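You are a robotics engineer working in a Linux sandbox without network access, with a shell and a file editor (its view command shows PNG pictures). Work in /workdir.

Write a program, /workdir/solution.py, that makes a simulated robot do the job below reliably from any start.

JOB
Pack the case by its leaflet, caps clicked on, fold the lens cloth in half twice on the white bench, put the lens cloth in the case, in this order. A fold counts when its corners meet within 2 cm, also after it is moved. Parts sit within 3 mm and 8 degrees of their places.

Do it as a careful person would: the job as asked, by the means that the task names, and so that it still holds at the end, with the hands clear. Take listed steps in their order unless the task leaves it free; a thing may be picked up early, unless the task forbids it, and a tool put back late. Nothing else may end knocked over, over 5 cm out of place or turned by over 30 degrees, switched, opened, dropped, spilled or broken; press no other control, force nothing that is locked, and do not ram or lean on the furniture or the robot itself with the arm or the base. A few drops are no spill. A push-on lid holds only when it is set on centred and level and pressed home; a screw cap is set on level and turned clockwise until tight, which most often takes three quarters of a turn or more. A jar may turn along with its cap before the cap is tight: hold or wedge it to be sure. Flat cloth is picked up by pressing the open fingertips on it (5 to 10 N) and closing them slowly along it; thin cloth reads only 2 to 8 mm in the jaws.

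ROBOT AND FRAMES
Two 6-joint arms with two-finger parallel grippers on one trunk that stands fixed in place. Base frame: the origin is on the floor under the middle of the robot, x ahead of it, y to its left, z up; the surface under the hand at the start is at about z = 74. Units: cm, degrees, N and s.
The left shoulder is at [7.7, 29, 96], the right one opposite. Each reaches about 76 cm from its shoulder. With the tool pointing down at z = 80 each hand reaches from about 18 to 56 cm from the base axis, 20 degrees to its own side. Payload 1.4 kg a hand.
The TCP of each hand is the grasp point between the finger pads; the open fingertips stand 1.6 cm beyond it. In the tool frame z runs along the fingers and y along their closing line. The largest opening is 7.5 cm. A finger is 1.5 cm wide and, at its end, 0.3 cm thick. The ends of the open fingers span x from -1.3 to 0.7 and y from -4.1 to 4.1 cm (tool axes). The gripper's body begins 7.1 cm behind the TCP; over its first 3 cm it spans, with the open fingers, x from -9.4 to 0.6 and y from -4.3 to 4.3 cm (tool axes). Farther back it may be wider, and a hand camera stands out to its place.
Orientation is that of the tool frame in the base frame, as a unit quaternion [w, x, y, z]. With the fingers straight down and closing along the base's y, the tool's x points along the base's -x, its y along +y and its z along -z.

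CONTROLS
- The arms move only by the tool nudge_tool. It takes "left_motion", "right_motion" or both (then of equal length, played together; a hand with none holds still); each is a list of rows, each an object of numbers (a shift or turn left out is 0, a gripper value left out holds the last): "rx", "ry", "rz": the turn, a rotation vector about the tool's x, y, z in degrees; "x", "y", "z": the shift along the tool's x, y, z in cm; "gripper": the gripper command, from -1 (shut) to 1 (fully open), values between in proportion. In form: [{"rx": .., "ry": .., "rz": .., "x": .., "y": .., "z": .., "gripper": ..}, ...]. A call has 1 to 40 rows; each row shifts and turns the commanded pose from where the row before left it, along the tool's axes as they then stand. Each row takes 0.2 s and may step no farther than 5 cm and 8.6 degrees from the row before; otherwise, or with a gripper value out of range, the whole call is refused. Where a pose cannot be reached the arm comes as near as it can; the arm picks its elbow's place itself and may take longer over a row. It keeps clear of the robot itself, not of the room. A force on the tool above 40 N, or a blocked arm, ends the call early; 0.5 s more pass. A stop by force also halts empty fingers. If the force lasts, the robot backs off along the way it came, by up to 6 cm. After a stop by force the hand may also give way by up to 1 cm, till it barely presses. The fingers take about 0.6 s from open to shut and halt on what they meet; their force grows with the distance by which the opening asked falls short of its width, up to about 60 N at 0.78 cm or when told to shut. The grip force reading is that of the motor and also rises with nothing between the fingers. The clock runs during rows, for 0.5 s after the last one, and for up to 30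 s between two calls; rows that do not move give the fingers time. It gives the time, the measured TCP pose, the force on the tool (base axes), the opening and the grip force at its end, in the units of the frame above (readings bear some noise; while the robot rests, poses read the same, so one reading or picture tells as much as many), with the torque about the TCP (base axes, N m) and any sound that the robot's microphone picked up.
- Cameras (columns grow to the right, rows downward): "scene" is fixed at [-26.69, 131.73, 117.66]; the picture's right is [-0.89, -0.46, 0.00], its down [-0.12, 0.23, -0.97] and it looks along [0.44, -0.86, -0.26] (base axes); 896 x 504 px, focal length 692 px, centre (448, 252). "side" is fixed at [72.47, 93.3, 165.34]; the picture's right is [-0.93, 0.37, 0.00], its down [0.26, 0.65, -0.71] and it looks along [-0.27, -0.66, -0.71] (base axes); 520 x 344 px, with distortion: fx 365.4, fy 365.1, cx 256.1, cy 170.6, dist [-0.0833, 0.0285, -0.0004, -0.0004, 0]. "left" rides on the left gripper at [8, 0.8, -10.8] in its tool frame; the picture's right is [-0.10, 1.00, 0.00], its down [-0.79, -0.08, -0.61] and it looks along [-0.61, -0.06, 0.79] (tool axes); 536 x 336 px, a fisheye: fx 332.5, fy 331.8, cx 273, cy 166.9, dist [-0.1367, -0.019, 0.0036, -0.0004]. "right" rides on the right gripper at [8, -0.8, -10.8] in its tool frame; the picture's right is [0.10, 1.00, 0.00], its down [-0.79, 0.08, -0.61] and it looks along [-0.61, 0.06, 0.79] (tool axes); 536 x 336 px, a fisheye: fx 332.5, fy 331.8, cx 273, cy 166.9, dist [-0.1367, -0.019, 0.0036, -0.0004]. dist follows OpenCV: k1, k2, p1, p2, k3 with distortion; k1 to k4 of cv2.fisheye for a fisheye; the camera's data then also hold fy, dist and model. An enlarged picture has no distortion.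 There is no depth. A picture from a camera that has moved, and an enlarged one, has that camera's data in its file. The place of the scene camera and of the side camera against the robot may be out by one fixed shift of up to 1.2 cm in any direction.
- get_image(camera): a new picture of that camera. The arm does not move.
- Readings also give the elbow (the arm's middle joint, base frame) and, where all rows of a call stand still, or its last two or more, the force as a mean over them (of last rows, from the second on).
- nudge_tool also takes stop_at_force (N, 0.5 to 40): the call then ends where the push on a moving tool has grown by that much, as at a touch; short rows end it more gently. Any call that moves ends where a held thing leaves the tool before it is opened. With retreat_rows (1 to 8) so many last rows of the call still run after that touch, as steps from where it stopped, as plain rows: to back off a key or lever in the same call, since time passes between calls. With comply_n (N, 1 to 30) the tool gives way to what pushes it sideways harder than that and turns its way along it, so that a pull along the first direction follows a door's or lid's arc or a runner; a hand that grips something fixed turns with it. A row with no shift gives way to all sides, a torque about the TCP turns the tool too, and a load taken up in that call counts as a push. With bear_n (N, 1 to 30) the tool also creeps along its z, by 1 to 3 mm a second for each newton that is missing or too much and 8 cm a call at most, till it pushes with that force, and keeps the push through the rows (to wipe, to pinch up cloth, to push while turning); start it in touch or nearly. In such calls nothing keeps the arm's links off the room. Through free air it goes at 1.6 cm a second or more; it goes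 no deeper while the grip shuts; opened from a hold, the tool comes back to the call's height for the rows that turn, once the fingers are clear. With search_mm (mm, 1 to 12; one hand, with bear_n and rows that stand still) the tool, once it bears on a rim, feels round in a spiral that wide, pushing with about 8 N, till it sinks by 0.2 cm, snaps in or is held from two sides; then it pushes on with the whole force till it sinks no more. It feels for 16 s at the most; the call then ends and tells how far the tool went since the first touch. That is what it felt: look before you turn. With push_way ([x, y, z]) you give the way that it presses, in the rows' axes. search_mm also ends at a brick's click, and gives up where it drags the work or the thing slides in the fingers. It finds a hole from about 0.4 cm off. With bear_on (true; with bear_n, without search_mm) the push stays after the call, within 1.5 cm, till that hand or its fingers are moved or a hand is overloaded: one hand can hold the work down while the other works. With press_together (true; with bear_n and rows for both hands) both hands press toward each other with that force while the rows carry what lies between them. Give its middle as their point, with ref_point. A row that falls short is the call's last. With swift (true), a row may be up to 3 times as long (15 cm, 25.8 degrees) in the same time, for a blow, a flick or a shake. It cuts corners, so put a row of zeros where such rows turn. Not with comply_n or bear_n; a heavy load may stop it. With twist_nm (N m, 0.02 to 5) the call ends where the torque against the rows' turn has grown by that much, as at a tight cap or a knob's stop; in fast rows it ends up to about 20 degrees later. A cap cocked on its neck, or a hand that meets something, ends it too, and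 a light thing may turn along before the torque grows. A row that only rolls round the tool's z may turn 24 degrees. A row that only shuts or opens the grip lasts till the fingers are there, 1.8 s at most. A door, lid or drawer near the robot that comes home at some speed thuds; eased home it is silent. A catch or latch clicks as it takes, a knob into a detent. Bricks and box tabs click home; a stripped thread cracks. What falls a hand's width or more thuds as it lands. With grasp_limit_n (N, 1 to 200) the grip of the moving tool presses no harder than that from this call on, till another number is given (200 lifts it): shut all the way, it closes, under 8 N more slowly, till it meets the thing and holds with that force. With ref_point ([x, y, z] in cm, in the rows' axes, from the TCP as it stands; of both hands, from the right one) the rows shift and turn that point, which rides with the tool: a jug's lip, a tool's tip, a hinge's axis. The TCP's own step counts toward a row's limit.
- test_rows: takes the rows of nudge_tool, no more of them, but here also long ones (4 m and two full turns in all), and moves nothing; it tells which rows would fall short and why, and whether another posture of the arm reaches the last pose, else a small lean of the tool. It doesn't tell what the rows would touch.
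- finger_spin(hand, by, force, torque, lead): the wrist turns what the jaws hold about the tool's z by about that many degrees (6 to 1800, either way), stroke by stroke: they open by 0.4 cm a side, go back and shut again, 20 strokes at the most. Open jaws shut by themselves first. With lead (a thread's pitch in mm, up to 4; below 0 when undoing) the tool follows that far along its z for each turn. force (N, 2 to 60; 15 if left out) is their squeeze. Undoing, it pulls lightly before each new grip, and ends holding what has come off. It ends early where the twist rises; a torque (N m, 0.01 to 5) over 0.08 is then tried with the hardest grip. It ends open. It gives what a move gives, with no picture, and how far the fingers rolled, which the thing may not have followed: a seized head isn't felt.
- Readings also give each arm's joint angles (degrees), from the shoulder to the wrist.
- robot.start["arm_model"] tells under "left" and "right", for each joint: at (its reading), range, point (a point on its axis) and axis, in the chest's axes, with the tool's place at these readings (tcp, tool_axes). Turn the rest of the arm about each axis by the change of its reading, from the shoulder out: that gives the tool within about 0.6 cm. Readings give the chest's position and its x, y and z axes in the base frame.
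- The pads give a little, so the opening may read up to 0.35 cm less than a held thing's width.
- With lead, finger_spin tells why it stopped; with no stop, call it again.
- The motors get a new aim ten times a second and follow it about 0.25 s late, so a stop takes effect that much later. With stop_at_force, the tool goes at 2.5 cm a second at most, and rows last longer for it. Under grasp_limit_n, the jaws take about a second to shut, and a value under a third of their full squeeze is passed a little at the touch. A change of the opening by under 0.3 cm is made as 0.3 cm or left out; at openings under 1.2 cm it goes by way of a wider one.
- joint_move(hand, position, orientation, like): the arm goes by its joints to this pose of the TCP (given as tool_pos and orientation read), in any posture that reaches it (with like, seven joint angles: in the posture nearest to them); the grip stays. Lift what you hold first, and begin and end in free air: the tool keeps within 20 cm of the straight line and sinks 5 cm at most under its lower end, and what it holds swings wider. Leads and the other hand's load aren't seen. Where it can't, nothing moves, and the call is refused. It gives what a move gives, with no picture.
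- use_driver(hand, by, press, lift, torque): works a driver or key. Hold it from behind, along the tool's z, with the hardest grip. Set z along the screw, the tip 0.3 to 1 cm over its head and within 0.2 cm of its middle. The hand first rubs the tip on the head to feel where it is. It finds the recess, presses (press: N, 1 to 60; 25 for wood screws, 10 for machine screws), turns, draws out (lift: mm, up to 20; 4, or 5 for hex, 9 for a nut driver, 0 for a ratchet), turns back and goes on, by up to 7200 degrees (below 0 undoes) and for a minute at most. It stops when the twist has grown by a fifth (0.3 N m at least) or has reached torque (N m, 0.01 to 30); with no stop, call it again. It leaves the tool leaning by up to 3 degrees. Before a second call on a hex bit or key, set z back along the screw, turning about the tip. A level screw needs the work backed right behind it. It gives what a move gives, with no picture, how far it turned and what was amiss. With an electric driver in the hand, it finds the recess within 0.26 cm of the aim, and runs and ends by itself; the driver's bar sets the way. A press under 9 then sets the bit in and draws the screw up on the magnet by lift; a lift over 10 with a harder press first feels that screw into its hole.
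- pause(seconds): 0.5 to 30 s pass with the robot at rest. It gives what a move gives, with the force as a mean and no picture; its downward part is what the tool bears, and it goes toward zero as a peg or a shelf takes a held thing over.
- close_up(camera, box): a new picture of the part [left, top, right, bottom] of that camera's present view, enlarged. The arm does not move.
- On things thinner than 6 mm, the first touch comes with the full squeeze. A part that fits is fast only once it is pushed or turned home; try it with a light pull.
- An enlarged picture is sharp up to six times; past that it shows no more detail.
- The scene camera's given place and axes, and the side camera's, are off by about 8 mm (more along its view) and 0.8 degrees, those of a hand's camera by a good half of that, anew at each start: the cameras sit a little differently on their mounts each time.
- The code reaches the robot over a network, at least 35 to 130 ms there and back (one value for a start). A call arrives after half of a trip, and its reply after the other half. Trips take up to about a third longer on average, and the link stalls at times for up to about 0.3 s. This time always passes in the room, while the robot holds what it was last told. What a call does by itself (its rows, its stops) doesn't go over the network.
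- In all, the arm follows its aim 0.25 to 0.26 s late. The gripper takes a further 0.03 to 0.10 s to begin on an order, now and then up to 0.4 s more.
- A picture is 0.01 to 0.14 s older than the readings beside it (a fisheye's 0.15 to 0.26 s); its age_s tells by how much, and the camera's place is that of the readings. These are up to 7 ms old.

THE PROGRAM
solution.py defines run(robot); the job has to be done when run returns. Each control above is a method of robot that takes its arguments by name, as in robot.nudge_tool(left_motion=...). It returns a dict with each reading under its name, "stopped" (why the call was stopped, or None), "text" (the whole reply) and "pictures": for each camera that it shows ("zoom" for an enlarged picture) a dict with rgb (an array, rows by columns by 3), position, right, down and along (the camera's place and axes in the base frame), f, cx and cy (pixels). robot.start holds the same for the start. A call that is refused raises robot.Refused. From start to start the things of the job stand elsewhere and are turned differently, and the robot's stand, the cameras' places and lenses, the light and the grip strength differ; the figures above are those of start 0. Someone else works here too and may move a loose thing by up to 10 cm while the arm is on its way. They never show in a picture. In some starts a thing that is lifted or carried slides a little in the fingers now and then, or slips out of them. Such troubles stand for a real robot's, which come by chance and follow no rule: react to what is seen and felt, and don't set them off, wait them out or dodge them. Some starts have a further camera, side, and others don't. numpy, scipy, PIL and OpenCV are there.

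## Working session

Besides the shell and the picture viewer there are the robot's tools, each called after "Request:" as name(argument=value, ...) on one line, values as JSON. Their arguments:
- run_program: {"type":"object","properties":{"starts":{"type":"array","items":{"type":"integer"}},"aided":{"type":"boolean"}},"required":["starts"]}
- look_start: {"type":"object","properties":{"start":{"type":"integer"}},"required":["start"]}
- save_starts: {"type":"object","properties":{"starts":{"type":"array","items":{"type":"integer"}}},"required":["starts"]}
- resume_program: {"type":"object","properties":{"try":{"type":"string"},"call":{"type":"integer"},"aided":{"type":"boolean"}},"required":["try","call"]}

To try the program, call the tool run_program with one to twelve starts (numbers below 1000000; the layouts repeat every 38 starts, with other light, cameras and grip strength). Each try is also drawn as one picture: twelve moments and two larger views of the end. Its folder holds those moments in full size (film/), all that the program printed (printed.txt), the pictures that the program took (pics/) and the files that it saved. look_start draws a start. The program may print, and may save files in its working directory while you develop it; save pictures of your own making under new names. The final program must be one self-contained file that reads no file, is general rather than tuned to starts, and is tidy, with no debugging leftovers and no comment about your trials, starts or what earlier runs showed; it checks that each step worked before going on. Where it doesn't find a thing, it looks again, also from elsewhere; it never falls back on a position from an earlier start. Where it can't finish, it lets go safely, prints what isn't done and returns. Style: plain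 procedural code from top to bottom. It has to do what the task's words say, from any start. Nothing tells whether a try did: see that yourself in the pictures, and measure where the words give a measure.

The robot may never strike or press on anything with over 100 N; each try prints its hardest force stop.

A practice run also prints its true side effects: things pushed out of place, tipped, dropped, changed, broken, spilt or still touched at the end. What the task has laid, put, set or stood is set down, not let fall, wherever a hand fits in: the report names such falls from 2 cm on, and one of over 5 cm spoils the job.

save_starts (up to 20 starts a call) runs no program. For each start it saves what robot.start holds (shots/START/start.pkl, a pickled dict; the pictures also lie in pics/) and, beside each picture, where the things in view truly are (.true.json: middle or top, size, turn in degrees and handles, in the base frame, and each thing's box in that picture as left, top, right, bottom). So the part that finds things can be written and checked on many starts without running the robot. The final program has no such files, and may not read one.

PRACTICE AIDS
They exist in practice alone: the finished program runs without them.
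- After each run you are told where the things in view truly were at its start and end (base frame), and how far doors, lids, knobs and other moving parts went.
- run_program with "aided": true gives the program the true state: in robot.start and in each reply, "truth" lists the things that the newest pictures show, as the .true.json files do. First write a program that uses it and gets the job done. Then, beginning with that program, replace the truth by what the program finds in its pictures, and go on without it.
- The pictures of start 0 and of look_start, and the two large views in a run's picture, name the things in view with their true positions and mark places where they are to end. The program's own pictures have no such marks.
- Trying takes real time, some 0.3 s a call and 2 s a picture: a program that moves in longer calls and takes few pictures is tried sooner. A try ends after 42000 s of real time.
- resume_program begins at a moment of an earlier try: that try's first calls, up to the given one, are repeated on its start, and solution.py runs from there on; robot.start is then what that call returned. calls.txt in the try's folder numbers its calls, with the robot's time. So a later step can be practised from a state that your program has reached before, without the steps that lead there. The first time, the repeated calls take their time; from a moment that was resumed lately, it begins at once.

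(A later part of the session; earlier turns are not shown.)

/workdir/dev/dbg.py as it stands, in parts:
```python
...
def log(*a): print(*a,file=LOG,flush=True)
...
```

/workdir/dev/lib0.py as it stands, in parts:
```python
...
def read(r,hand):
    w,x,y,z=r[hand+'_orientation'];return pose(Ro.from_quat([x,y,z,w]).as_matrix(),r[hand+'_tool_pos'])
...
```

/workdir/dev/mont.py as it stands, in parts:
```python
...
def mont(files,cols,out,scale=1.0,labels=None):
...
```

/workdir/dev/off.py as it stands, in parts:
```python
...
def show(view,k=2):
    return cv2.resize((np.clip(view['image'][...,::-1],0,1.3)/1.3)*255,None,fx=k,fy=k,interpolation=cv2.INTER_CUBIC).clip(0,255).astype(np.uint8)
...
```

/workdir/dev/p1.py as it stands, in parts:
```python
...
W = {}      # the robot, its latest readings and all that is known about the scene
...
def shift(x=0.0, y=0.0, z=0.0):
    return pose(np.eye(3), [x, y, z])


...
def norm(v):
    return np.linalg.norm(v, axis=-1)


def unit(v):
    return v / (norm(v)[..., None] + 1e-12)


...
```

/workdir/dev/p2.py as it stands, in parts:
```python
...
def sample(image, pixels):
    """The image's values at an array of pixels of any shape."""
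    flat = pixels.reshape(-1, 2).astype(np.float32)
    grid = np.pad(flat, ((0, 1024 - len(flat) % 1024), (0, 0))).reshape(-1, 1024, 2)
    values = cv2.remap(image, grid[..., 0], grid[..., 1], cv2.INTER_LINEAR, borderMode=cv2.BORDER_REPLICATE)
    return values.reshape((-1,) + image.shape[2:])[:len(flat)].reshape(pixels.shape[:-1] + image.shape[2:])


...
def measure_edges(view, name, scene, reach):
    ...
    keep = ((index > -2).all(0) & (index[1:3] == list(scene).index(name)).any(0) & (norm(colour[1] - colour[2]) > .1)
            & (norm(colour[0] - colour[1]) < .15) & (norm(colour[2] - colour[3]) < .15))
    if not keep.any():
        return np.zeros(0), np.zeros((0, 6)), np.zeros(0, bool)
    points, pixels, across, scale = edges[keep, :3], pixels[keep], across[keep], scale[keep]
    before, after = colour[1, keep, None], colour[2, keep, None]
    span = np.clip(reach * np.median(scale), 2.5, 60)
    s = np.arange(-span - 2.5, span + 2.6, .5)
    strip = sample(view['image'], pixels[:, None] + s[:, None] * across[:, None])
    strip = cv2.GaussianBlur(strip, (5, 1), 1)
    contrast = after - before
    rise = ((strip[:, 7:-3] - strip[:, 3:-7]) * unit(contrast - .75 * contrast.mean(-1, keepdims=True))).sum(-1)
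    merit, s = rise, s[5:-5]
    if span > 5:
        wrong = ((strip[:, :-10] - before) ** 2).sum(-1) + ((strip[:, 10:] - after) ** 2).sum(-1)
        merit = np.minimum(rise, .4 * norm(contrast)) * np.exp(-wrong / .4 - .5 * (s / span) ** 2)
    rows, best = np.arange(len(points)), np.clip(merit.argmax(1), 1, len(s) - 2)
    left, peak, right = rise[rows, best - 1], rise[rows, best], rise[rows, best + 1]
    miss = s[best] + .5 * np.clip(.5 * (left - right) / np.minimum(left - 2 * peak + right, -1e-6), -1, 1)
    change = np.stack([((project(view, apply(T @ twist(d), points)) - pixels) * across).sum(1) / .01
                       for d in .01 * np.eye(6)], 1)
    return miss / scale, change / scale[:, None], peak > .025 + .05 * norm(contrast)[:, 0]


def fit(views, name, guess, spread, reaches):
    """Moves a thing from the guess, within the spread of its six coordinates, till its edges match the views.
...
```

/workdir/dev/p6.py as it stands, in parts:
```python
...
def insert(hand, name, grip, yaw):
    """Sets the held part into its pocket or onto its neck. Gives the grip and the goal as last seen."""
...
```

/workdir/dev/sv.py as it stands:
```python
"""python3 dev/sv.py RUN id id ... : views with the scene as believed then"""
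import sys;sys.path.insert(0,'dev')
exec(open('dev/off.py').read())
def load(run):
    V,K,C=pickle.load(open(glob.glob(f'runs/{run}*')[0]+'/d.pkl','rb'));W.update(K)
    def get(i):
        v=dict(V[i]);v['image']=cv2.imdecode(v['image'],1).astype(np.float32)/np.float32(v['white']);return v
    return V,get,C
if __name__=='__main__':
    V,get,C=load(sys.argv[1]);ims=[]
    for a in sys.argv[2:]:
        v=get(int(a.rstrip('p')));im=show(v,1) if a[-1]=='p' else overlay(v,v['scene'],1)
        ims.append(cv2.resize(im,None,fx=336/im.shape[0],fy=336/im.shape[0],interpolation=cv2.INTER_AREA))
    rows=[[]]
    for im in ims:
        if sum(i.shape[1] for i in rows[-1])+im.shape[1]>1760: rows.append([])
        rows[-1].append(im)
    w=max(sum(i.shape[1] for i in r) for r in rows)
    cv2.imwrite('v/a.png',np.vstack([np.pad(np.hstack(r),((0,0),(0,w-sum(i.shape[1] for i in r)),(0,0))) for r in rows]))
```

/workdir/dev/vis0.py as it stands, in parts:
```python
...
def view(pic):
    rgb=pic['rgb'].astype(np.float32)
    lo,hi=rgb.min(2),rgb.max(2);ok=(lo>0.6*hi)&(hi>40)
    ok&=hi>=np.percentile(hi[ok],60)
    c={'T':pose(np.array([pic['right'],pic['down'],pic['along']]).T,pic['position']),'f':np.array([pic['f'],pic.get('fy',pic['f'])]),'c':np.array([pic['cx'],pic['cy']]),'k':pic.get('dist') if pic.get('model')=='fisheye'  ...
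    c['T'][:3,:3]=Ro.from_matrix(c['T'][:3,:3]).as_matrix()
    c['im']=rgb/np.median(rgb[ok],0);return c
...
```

```bash
cd /workdir; head -24 runs/018_start9/log.txt | cut -c1-120; grep -h -e DATA -e width runs/018_start12/log.txt | tr '\n' ' '; python3 - <<'E'
import sys;sys.path.insert(0,'dev')
exec(open('dev/sv.py').read().split('if __name__')[0])
V,get,C=load('018_start12');ims=[]
for l in open('runs/018_start12/log.txt'):
    if l.startswith('DATA') and l.split()[-2]=='38' or l.startswith('DATA tin cap right 5'):
        i=int(l.split()[-1]);v=get(i+7);ims.append(cv2.resize(show(v,1),(440,440),interpolation=cv2.INTER_AREA))
print(v['image'].shape,len(ims))
mont(ims,5,'v/a.png')
E
```

```text
DATA loupe right 5 15
   fit v15 loupe 0.75 429 [ 0.1   0.06 -0.15 -0.    0.    0.  ] pick
   settle True 0 [ 0.05  0.09 -0.03 -0.22  0.07  0.09]
   fit v17 loupe 0.76 444 [-0.07  0.04 -0.02 -0.    0.    0.  ] pick
   settle True 0 [ 0.02  0.11 -0.04 -0.09  0.16  0.1 ]
   width 3.5
DATA loupe right 38 23
   fit v23 loupe 0.78 224 [-0.06  0.14 -0.11 -0.    0.    0.  ] pick
   settle True 0 [-0.08 -0.24  0.01 -0.13 -0.24 -0.24]
   fit v25 loupe 0.79 197 [-0.14 -0.07 -0.04 -0.    0.    0.  ] pick
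   settle True 0 [-0.03 -0.11  0.03 -0.19 -0.34 -0.12]
   width 3.45
DATA tin right 5 31
   fit v31 tin 0.38 226 [ 0.42  0.19 -0.38  0.    0.    0.  ] pick
DATA tin right 38 33
   fit v33 tin 0.58 369 [-0.86 -0.29  0.27 -0.   -0.   -0.  ] pick
   settle True 0 [ 0.29  0.05  0.18 -0.17 -0.43  0.28]
   fit v35 tin 0.58 349 [ 0.02  0.17 -0.12 -0.   -0.    0.  ] pick
   settle True 2 [-0.05 -0.04 -0.07  0.08 -0.16  1.24]
   ! 80 stopped in row 1 (right hand): the held thing left the tool; the commanded pose is now the measured one stopped 
   width 0.0
DATA blower right 5 41
   fit v41 blower 0.87 381 [-0.    0.04 -0.16 -0.   -0.    0.  ] pick
   settle True 0 [ 0.01 -0.    0.01 -0.27 -0.02 -0.18]
DATA loupe right 5 15    width 3.46 DATA loupe right 38 23    width 3.49 DATA tin right 5 31 DATA tin right 38 33    width 4.41 DATA blower right 5 41    width 3.86 DATA blower right 38 49    width 3.91 DATA brush left 5 57    width 2.09 DATA brush left 38 65    width 2.11 DATA cleaner left 5 73    width 3.3 DATA cleaner left 38 81    width 3.3 DATA swab tube left 5 89    width 2.51 DATA swab tube left 38 97    width 2.51 DATA tin cap right 5 105    width 4.7 DATA tin cap right 38 113    width 4.7 DATA swab cap right 5 121    width 2.7 DATA swab cap right 38 129    width 2.69 DATA cleaner cap right 5 137    width 2.81 DATA cleaner cap right 38 145    width 2.8 (536, 536, 3) 10
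```

View /workdir/v/a.png

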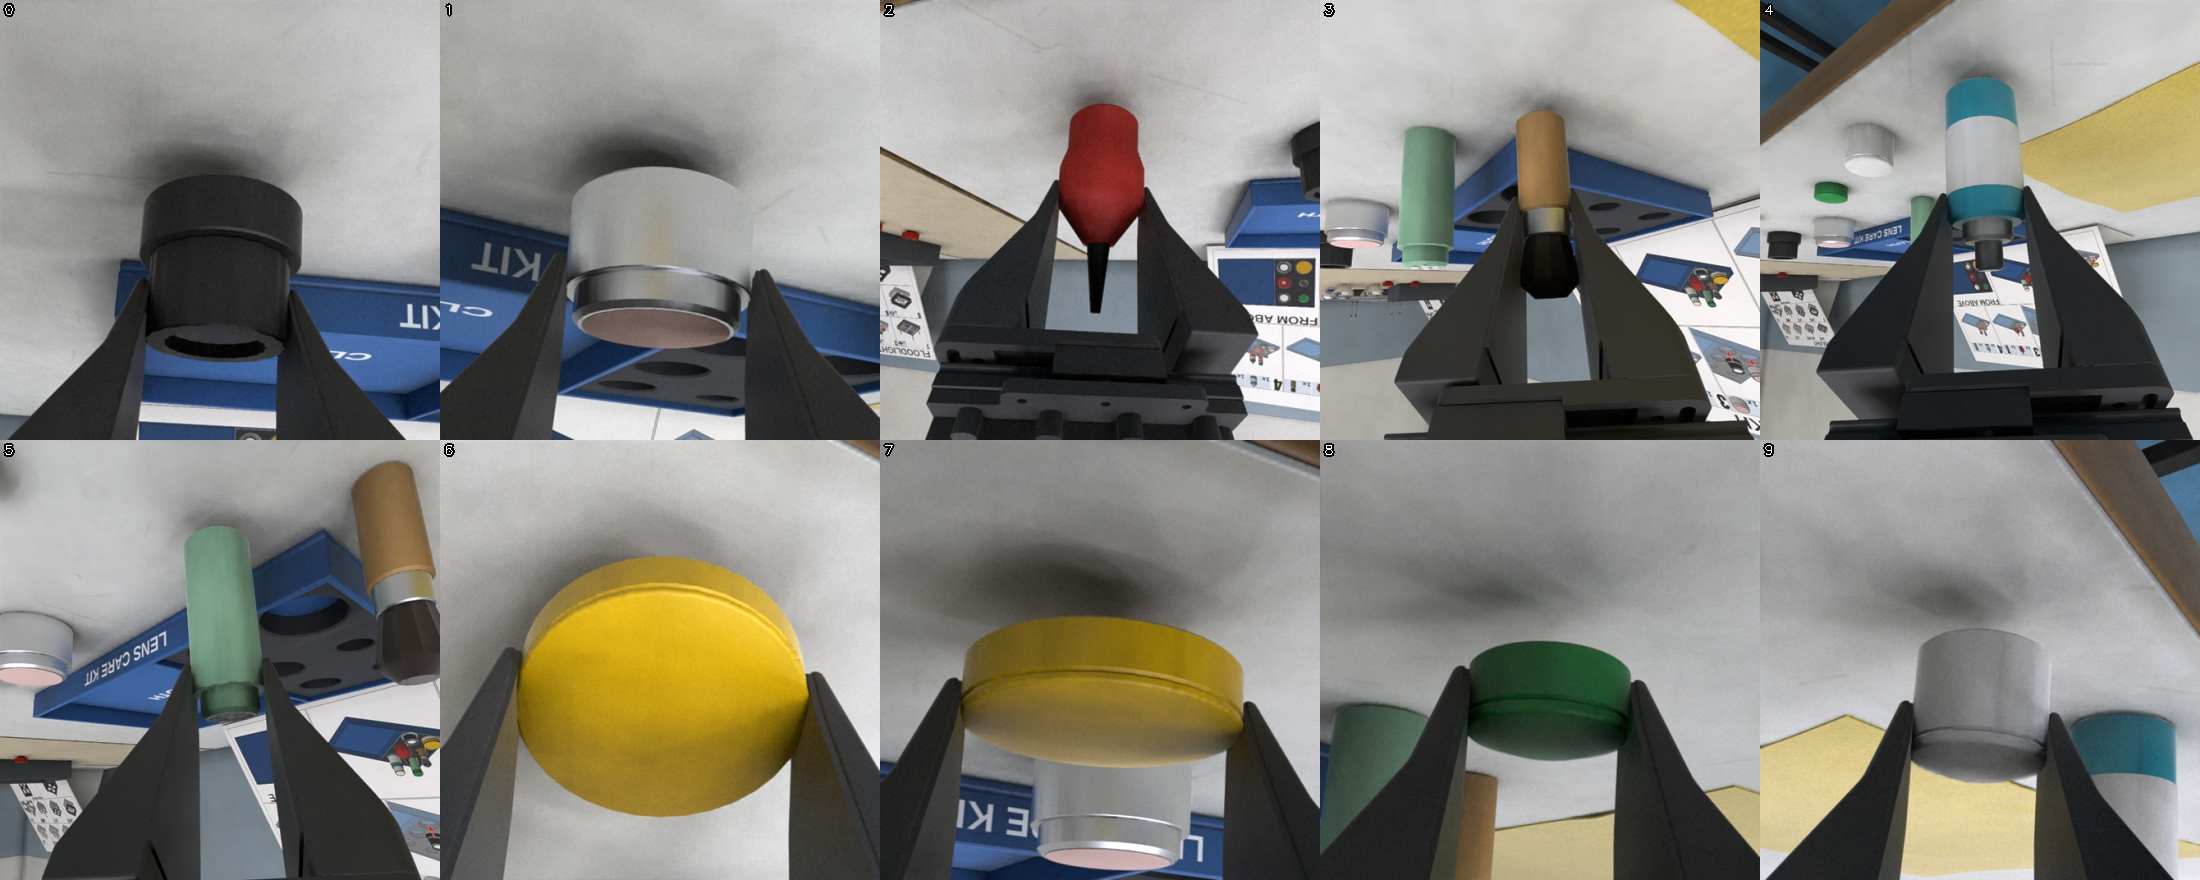

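```bash
cd /workdir/dev; python3 - <<'E'
s=open('p2.py').read()
a=s.index("    strip = sample(view['image'], pixels[:, None] + s[:, None]");b=s.index("    rows, best = np.arange")
s=s[:a]+'''    line, along = pixels[:, None] + s[:, None] * across[:, None], across[:, None, ::-1] * [1, -1]
    strip = cv2.GaussianBlur(sum(sample(view['image'], line + k * along) for k in (-1.2, 0, 1.2)) / 3, (5, 1), 1)
    contrast, slope = after - before, strip[:, 7:-3] - strip[:, 3:-7]
    # Where the two sides differ only by shade or gloss, either may be the brighter one.
    sure = (norm(unit(after) - unit(before)) > .1) | (abs(np.log(norm(after) / norm(before))) > 1)
    rise = np.where(sure, (slope * unit(contrast - .75 * contrast.mean(-1, keepdims=True))).sum(-1), norm(slope))
    merit, s = rise, s[5:-5]
    if span > 5:
        wrong = ((strip[:, :-10] - before) ** 2).sum(-1) + ((strip[:, 10:] - after) ** 2).sum(-1)
        cap = np.where(sure, .4 * norm(contrast), .1)
        merit = (np.minimum(rise, cap) + .05 * rise) * np.exp(-wrong * sure / .4 - .5 * (s / span) ** 2)
'''+s[b:]
s=s.replace("peak > .025 + .05 * norm(contrast)[:, 0]","peak > .025 + .05 * (norm(contrast) * sure)[:, 0]")
open('p2.py','w').write(s)
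E
cd ..; cat > dev/t25.py <<'E'
import sys;sys.path.insert(0,'dev')
exec(open('dev/sv.py').read().split('if __name__')[0])
def datasets():
    for run in ('018_start12','018_start9'):
        V,get,C=load(run);L=[l for l in open(glob.glob(f'runs/{run}')[0]+'/log.txt') if l.startswith('DATA')];ids=[int(l.split()[-1]) for l in L]+[len(V)]
        for l,i,j in zip(L,ids,ids[1:]):
            name=' '.join(l.split()[1:-3])
            for k in range(0,j-i if not(run=='018_start9' and name=='tin') else min(4,j-i),2): yield name,run,int(l.split()[-2]),k//2,[get(i+k),get(i+k+1)]
if __name__=='__main__':
  rng=np.random.default_rng(0);R={}
  for name,run,pitch,k,vs in datasets():
    if k>1 or name not in sys.argv[1:] and sys.argv[1:]: continue
    W['scene']=dict(vs[0]['scene']);g=W['scene'][name];res=[]
    for t in range(5):
        T,sh,n,_=fit(vs,name,g@shift(*rng.normal(0,.3,2),0) if t else g,[.8,.8,.15,.001,.001,.001],(.8,.5,.3,.15,.1));res.append(np.r_[(T-g)[:3,3],sh])
    res=np.array(res);R.setdefault(name,[]).append(f"{np.median(res[:,3]):.2f}/{norm(res[:,:3]-np.median(res[:,:3],0)).max():.2f}/{np.median(res[:,2]):+.2f}")
  for n,r in R.items(): print(n,' '.join(r))
E
time python3 dev/t25.py
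```

```text
loupe 0.89/0.00/-0.21 0.96/0.00/-0.02 0.91/0.00/-0.31 0.94/0.00/-0.01 0.95/0.58/-0.16 0.98/0.00/+0.02 0.91/0.01/-0.19 0.93/0.00/-0.10
tin 0.85/0.01/-0.09 0.86/0.02/-0.23 0.84/0.01/-0.23 0.94/0.00/-0.10 0.90/0.00/-0.13 0.92/0.01/-0.43
blower 0.93/0.00/-0.13 0.95/0.00/+0.10 0.92/0.01/-0.22 0.94/0.00/+0.05 0.95/0.00/-0.19 0.99/0.00/+0.07 0.92/0.00/-0.08 0.79/0.01/-0.16
brush 0.94/0.00/+0.18 0.93/0.00/-0.03 0.84/0.01/-0.16 0.83/0.01/-0.04 0.96/0.00/+0.06 0.86/0.00/-0.11 0.89/0.01/-0.02 0.85/0.00/-0.07
cleaner 0.86/0.01/+0.21 0.92/0.00/+0.39 0.80/0.06/+0.19 0.91/0.00/-0.02 0.83/0.01/+0.29 0.85/0.00/+0.34 0.78/0.00/+0.29 0.80/0.00/-0.10
swab tube 0.91/0.00/+0.04 0.94/0.00/+0.10 0.92/0.00/+0.08 0.93/0.00/+0.05 0.91/0.00/+0.06 0.93/0.00/+0.13 0.91/0.01/+0.01 0.98/0.00/+0.05
tin cap 0.95/0.00/-0.32 0.94/0.00/-0.05 1.00/0.02/-0.05 0.77/0.05/-0.34 0.98/0.00/-0.31 0.96/0.01/-0.09 0.97/0.01/-0.43 0.93/0.00/+0.06
swab cap 0.96/0.01/-0.25 0.87/0.01/-0.12 0.66/0.12/-0.18 0.88/0.05/-0.14 0.97/0.00/-0.32 0.96/0.00/-0.12 0.73/0.02/-0.35 0.94/0.01/-0.12
cleaner cap 0.94/0.01/-0.12 0.92/0.01/+0.05 0.82/0.19/-0.26 0.82/0.01/-0.13 0.96/0.00/-0.17 0.94/0.01/+0.01 0.91/0.02/-0.41 0.95/0.03/-0.07
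real	0m24.728s
user	0m24.051s
sys	0m0.066s
```

```bash
cd /workdir/dev; ls -la; cat mk.sh; wc -l p*.py dbg.py x*.py; cat p1.py
```

```text
total 1144
drwxr-xr-x 2 agent agent   4096 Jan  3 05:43 .
drwxr-xr-x 9 agent agent   4096 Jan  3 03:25 ..
-rw-r--r-- 1 agent agent    786 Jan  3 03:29 c0.py
-rw-r--r-- 1 agent agent 574866 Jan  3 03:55 cal.pkl
-rw-r--r-- 1 agent agent   2413 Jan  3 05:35 dbg.py
-rw-r--r-- 1 agent agent   1064 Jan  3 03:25 e1.py
-rw-r--r-- 1 agent agent    531 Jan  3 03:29 e2.py
-rw-r--r-- 1 agent agent   1111 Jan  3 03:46 e3.py
-rw-r--r-- 1 agent agent   1118 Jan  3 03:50 e4.py
-rw-r--r-- 1 agent agent    577 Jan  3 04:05 e5.py
-rw-r--r-- 1 agent agent    781 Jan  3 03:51 g1.py
-rw-r--r-- 1 agent agent    935 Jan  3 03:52 g2.py
-rw-r--r-- 1 agent agent   1268 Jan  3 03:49 k1.py
-rw-r--r-- 1 agent agent   1659 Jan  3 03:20 lay.py
-rw-r--r-- 1 agent agent   4337 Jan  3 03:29 lib0.py
-rwxr-xr-x 1 agent agent    105 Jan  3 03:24 mk.sh
-rw-r--r-- 1 agent agent   6042 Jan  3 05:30 mock.py
-rw-r--r-- 1 agent agent    840 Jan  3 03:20 mont.py
-rw-r--r-- 1 agent agent   1850 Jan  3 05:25 off.py
-rw-r--r-- 1 agent agent   8086 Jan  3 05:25 p1.py
-rw-r--r-- 1 agent agent  13352 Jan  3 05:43 p2.py
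-rw-r--r-- 1 agent agent  10013 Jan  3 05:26 p3.py
-rw-r--r-- 1 agent agent  13454 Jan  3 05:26 p4.py
-rw-r--r-- 1 agent agent   3942 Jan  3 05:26 p5.py
-rw-r--r-- 1 agent agent   7130 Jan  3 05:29 p6.py
-rw-r--r-- 1 agent agent   1739 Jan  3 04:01 r1.py
-rw-r--r-- 1 agent agent    922 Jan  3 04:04 r2.py
-rw-r--r-- 1 agent agent  78850 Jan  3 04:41 sight.pkl
-rw-r--r-- 1 agent agent 213246 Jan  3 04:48 sight2.pkl
-rw-r--r-- 1 agent agent    636 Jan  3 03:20 summ.py
-rw-r--r-- 1 agent agent    990 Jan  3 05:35 sv.py
-rw-r--r-- 1 agent agent    717 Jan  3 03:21 t1.py
-rw-r--r-- 1 agent agent    454 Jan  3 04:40 t10.py
-rw-r--r-- 1 agent agent    970 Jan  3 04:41 t11.py
-rw-r--r-- 1 agent agent    476 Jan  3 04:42 t12.py
-rw-r--r-- 1 agent agent   1155 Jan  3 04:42 t13.py
-rw-r--r-- 1 agent agent    843 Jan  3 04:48 t14.py
-rw-r--r-- 1 agent agent   1561 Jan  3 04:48 t15.py
-rw-r--r-- 1 agent agent    698 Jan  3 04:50 t16.py
-rw-r--r-- 1 agent agent   1982 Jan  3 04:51 t17.py
-rw-r--r-- 1 agent agent   1390 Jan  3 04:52 t18.py
-rw-r--r-- 1 agent agent    628 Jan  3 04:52 t19.py
-rw-r--r-- 1 agent agent    820 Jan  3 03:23 t2.py
-rw-r--r-- 1 agent agent    788 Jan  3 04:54 t20.py
-rw-r--r-- 1 agent agent   1296 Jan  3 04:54 t21.py
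-rw-r--r-- 1 agent agent   1448 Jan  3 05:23 t22.py
-rw-r--r-- 1 agent agent   1255 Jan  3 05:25 t23.py
-rw-r--r-- 1 agent agent    774 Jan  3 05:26 t24.py
-rw-r--r-- 1 agent agent   1156 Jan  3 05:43 t25.py
-rw-r--r-- 1 agent agent    690 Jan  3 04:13 t3.py
-rw-r--r-- 1 agent agent    804 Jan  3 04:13 t4.py
-rw-r--r-- 1 agent agent   1609 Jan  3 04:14 t5.py
-rw-r--r-- 1 agent agent   1126 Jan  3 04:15 t6.py
-rw-r--r-- 1 agent agent    237 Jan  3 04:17 t7.py
-rw-r--r-- 1 agent agent   1383 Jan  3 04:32 t8.py
-rw-r--r-- 1 agent agent    610 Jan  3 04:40 t9.py
-rw-r--r-- 1 agent agent   6526 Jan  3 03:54 vis0.py
-rw-r--r-- 1 agent agent    679 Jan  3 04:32 x1.py
-rw-r--r-- 1 agent agent   1667 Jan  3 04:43 x2.py
-rw-r--r-- 1 agent agent    883 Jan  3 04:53 x3.py
-rw-r--r-- 1 agent agent    510 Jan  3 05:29 x4.py
-rw-r--r-- 1 agent agent    958 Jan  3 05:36 x5.py
#!/bin/bash
cd /workdir/dev; cat "$@" > /workdir/solution.py; python3 -m py_compile /workdir/solution.py
  190 p1.py
  244 p2.py
  218 p3.py
  260 p4.py
   70 p5.py
  169 p6.py
   39 dbg.py
   11 x1.py
   26 x2.py
   11 x3.py
   12 x4.py
   19 x5.py
 1269 total
"""Packs the lens care kit by its leaflet, folds the lens cloth twice and lays it in the case.

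Lengths are in cm and angles in degrees. Poses are 4 x 4 matrices in the base frame.
"""
import cv2
import numpy as np
from scipy.spatial import ConvexHull
from scipy.spatial.transform import Rotation

BENCH = 74.0
SIDE = {'left': 1.0, 'right': -1.0}
LIMITS = np.array([[-148, 173], [-88, 118], [2, 175], [-88, 88], [2, 178], [-118, 118]], float)
UPPER_ARM, FOREARM, ELBOW_BEND = 26.4, np.hypot(24.5, 6.0), np.arctan2(24.5, 6.0)
FULL_OPEN = 7.5

# Colours are relative to the white of the bench.
COLOUR = {
    'blue': (.23, .39, .63), 'foam': (.3, .3, .33), 'black': (.27, .27, .28), 'glass': (.53, .53, .56),
    'silver': (1.08, 1.08, 1.09), 'pink': (1.11, .96, .95), 'tan': (.7, .53, .36), 'bristle': (.33, .3, .28),
    'red': (.8, .25, .23), 'mint': (.7, .88, .75), 'white': (1.15, 1.15, 1.14), 'teal': (.34, .72, .82),
    'green': (.32, .66, .41), 'yellow': (1.02, .84, .2), 'cloth': (1.05, .92, .48)}

# Outline of each round part from its foot up: (height, radius, colour of the band that ends here).
PROFILE = {
    'loupe': [(0, 2.1, ''), (1.4, 2.1, 'black'), (1.4, 1.8, 'black'), (3.6, 1.8, 'black'), (3.6, 1.3, 'black'),
              (3.2, 1.3, 'black'), (3.2, 0, 'glass')],
    'tin': [(0, 2.3, ''), (2.4, 2.3, 'silver'), (2.4, 2.03, 'silver'), (3.2, 2.03, 'silver'),
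            (3.2, 1.78, 'silver'), (3.2, 0, 'pink')],
    'blower': [(0, 1.88, ''), (1.6, 1.88, 'red'), (2.6, 2.25, 'red'), (4.3, 2.25, 'red'), (6.2, .75, 'red'),
               (6.2, .58, 'red'), (9.2, .28, 'black'), (9.2, 0, 'black')],
    'brush': [(0, 1.1, ''), (4.2, 1.1, 'tan'), (4.2, .95, 'tan'), (5.2, .95, 'silver'), (6.8, 1.15, 'bristle'),
              (7.6, .5, 'bristle'), (7.6, 0, 'bristle')],
    'cleaner': [(0, 1.68, ''), (1.7, 1.68, 'teal'), (4.7, 1.68, 'white'), (5.7, 1.68, 'teal'), (6.0, 1.3, 'teal'),
                (6.0, 1.1, 'teal'), (7.0, 1.1, 'white'), (7.0, .6, 'white'), (8.2, .6, 'white'), (8.2, 0, 'white')],
    'swab tube': [(0, 1.28, ''), (5.9, 1.28, 'mint'), (5.9, 1.03, 'mint'), (6.8, 1.03, 'mint'), (6.8, .8, 'mint'),
                  (6.8, 0, 'white')],
    'tin cap': [(0, 2.4, ''), (1.2, 2.4, 'yellow'), (1.2, 0, 'yellow')],
    'swab cap': [(0, 1.39, ''), (1.4, 1.39, 'green'), (1.4, 0, 'green')],
    'cleaner cap': [(0, 1.44, ''), (2.6, 1.44, 'white'), (2.6, 0, 'white')]}
SHAPE = {name: np.array([p[:2] for p in outline], float) for name, outline in PROFILE.items()}

# The case, in its own frame: the origin is under its middle and the pockets lie toward +y.
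CASE_HALF, CASE_RIM, DIVIDER, FOAM_TOP, CASE_FLOOR = np.array([9.7, 16.1]), 2.22, 2.42, 1.76, .42
FOAM_MIDDLE, FOAM_HALF = np.array([0, 9.49]), np.array([9.34, 6.24])
BAY_MIDDLE, BAY_HALF = np.array([0, -6.4]), np.array([9.3, 9.3])
POCKET = {'loupe': (-6.2, 6.4, 2.15), 'tin': (-6.2, 12.6, 2.35), 'blower': (0, 6.4, 1.95),
          'brush': (0, 12.6, 1.15), 'cleaner': (6.2, 6.4, 1.76), 'swab tube': (6.2, 12.6, 1.35)}

W = {}      # the robot, its latest readings and all that is known about the scene


class Trouble(Exception):
    """A step could not be done."""


# ---------------------------------------------------------------- geometry and arm model

def rot(v):
    return cv2.Rodrigues(np.radians(np.asarray(v, float)))[0]


def pose(R, p):
    T = np.eye(4)
    T[:3, :3], T[:3, 3] = R, p
    return T


def shift(x=0.0, y=0.0, z=0.0):
    return pose(np.eye(3), [x, y, z])


def twist(v):
    """The pose of a six-vector: shift, then rotation vector."""
    return pose(rot(v[3:]), v[:3])


def inv(T):
    return pose(T[:3, :3].T, -T[:3, :3].T @ T[:3, 3])


def between(A, B):
    """The six-vector that leads from pose A to pose B, in A's axes."""
    D = inv(A) @ B
    return np.r_[D[:3, 3], Rotation.from_matrix(D[:3, :3]).as_rotvec(degrees=True)]


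def apply(T, points):
    return np.asarray(points, float) @ T[:3, :3].T + T[:3, 3]


def norm(v):
    return np.linalg.norm(v, axis=-1)


def unit(v):
    return v / (norm(v)[..., None] + 1e-12)


def tool(p, yaw=0.0, pitch=0.0):
    """Fingers down at p, leaning forward by pitch and turned about the vertical by yaw."""
    return pose(rot([0, 0, yaw]) @ rot([0, 180 - pitch, 0]), p)


def chain(hand, q):
    """The tool's pose, and a point and the direction of each joint axis, at joint angles q."""
    s = SIDE[hand]
    points = np.array([[6, 30 * s, 92], [8, 30 * s, 96], [8, 30 * s, 122.4], [32.5, 30 * s, 128.4],
                       [39.9, 30 * s, 128.4], [43.4, 30 * s, 128.4]])
    axes = np.array([[0, 0, -s], [0, 1, 0], [0, 1, 0], [0, 1, 0], [0, 0, s], [-s, 0, 0]])
    T, moved_points, moved_axes = np.eye(4), [], []
    for p, a, angle in zip(points, axes, q - np.array([0, 0, 90, 0, 90, 0])):
        moved_points.append(apply(T, p))
        moved_axes.append(T[:3, :3] @ a)
        R = rot(a * angle)
        T = T @ pose(R, p - R @ p)
    return T @ tool([56.53, 30 * s, 124.0], 0, 90), np.array(moved_points), np.array(moved_axes)


def forward(hand, q):
    return chain(hand, q)[0]


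def joints_for(hand, T):
    """Joint angles for one pose or an array of poses; nan where the arm is too short."""
    s = SIDE[hand]
    x, z, p = T[..., :3, 0], T[..., :3, 2], T[..., :3, 3]
    wrist = p - 16.63 * z - 4.4 * x - [6, 30 * s, 96]
    azimuth = np.arctan2(wrist[..., 1], wrist[..., 0])
    c, n = np.cos(azimuth), np.sin(azimuth)
    z_out, z_side = z[..., 0] * c + z[..., 1] * n, z[..., 1] * c - z[..., 0] * n
    x_out, x_side = x[..., 0] * c + x[..., 1] * n, x[..., 1] * c - x[..., 0] * n
    dip = np.arctan2(-z[..., 2], z_out)
    dip = np.where(dip < -np.pi / 2, dip + 2 * np.pi, dip)
    swing = np.arcsin(np.clip(z_side, -1, 1))
    r = np.hypot(wrist[..., 0], wrist[..., 1]) - 2 - 7.4 * np.cos(dip)
    h = wrist[..., 2] + 7.4 * np.sin(dip)
    k = (r * r + h * h - UPPER_ARM ** 2 - FOREARM ** 2) / (2 * UPPER_ARM * FOREARM)
    bend = np.arccos(np.where(abs(k) <= 1, k, np.nan))
    shoulder = np.arctan2(r, h) - np.arctan2(FOREARM * np.sin(bend), UPPER_ARM + FOREARM * np.cos(bend))
    elbow = bend - ELBOW_BEND
    roll = np.arctan2(np.cos(swing) * x_side - np.sin(swing) * (x_out * np.cos(dip) - x[..., 2] * np.sin(dip)),
                      -x_out * np.sin(dip) - x[..., 2] * np.cos(dip))
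    return np.degrees(np.stack([-s * azimuth, shoulder, elbow + np.pi / 2, dip - shoulder - elbow,
                                np.pi / 2 + s * swing, -s * roll], -1))


def joint_room(hand, T):
    """How many degrees the nearest joint stays from its limit or the elbow from straight."""
    q = np.array([joints_for(hand, T), joints_for(hand, shift(*-W['drift'][hand]) @ T) - W['offset'][hand]])
    room = np.minimum(np.minimum(q - LIMITS[:, 0], LIMITS[:, 1] - q).min(-1), (q[..., 2] - 14) / 2)
    return np.nan_to_num(room, nan=-99).min(0)


def jacobian(hand, q, T):
    """Shift and turn of the frame T, in its own axes, for one degree of each joint."""
    _, points, axes = chain(hand, q)
    return np.vstack([(np.radians(np.cross(axes, T[:3, 3] - points)) @ T[:3, :3]).T, (axes @ T[:3, :3]).T])


def read_pose(hand):
    w, x, y, z = W['reply'][hand + '_orientation']
    return pose(Rotation.from_quat([x, y, z, w]).as_matrix(), W['reply'][hand + '_tool_pos'])


def read_joints(hand):
    q = joints_for(hand, read_pose(hand))
    return q if np.isfinite(q).all() else np.delete(W['reply'][hand + '_joint angles'], 2)


def steering(hand, q):
    """Degrees of each joint for one cm of the tool along each base axis."""
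    return np.linalg.inv(jacobian(hand, q, shift(*forward(hand, q)[:3, 3])))[:, :3]


def joint_error(hand, steer):
    """By how much the joints differ from their readings: fixed offsets, and a bounded drift of the tool."""
    drift = steer @ W['drift'][hand]
    return W['offset'][hand] + drift / max(1, abs(drift).max() / 10)


def tool_now(hand):
    """Where the tool really is, by the calibration."""
    q = read_joints(hand)
    return forward(hand, q + joint_error(hand, steering(hand, q)))


def opening(hand):
    return W['reply'][hand + '_width']
```

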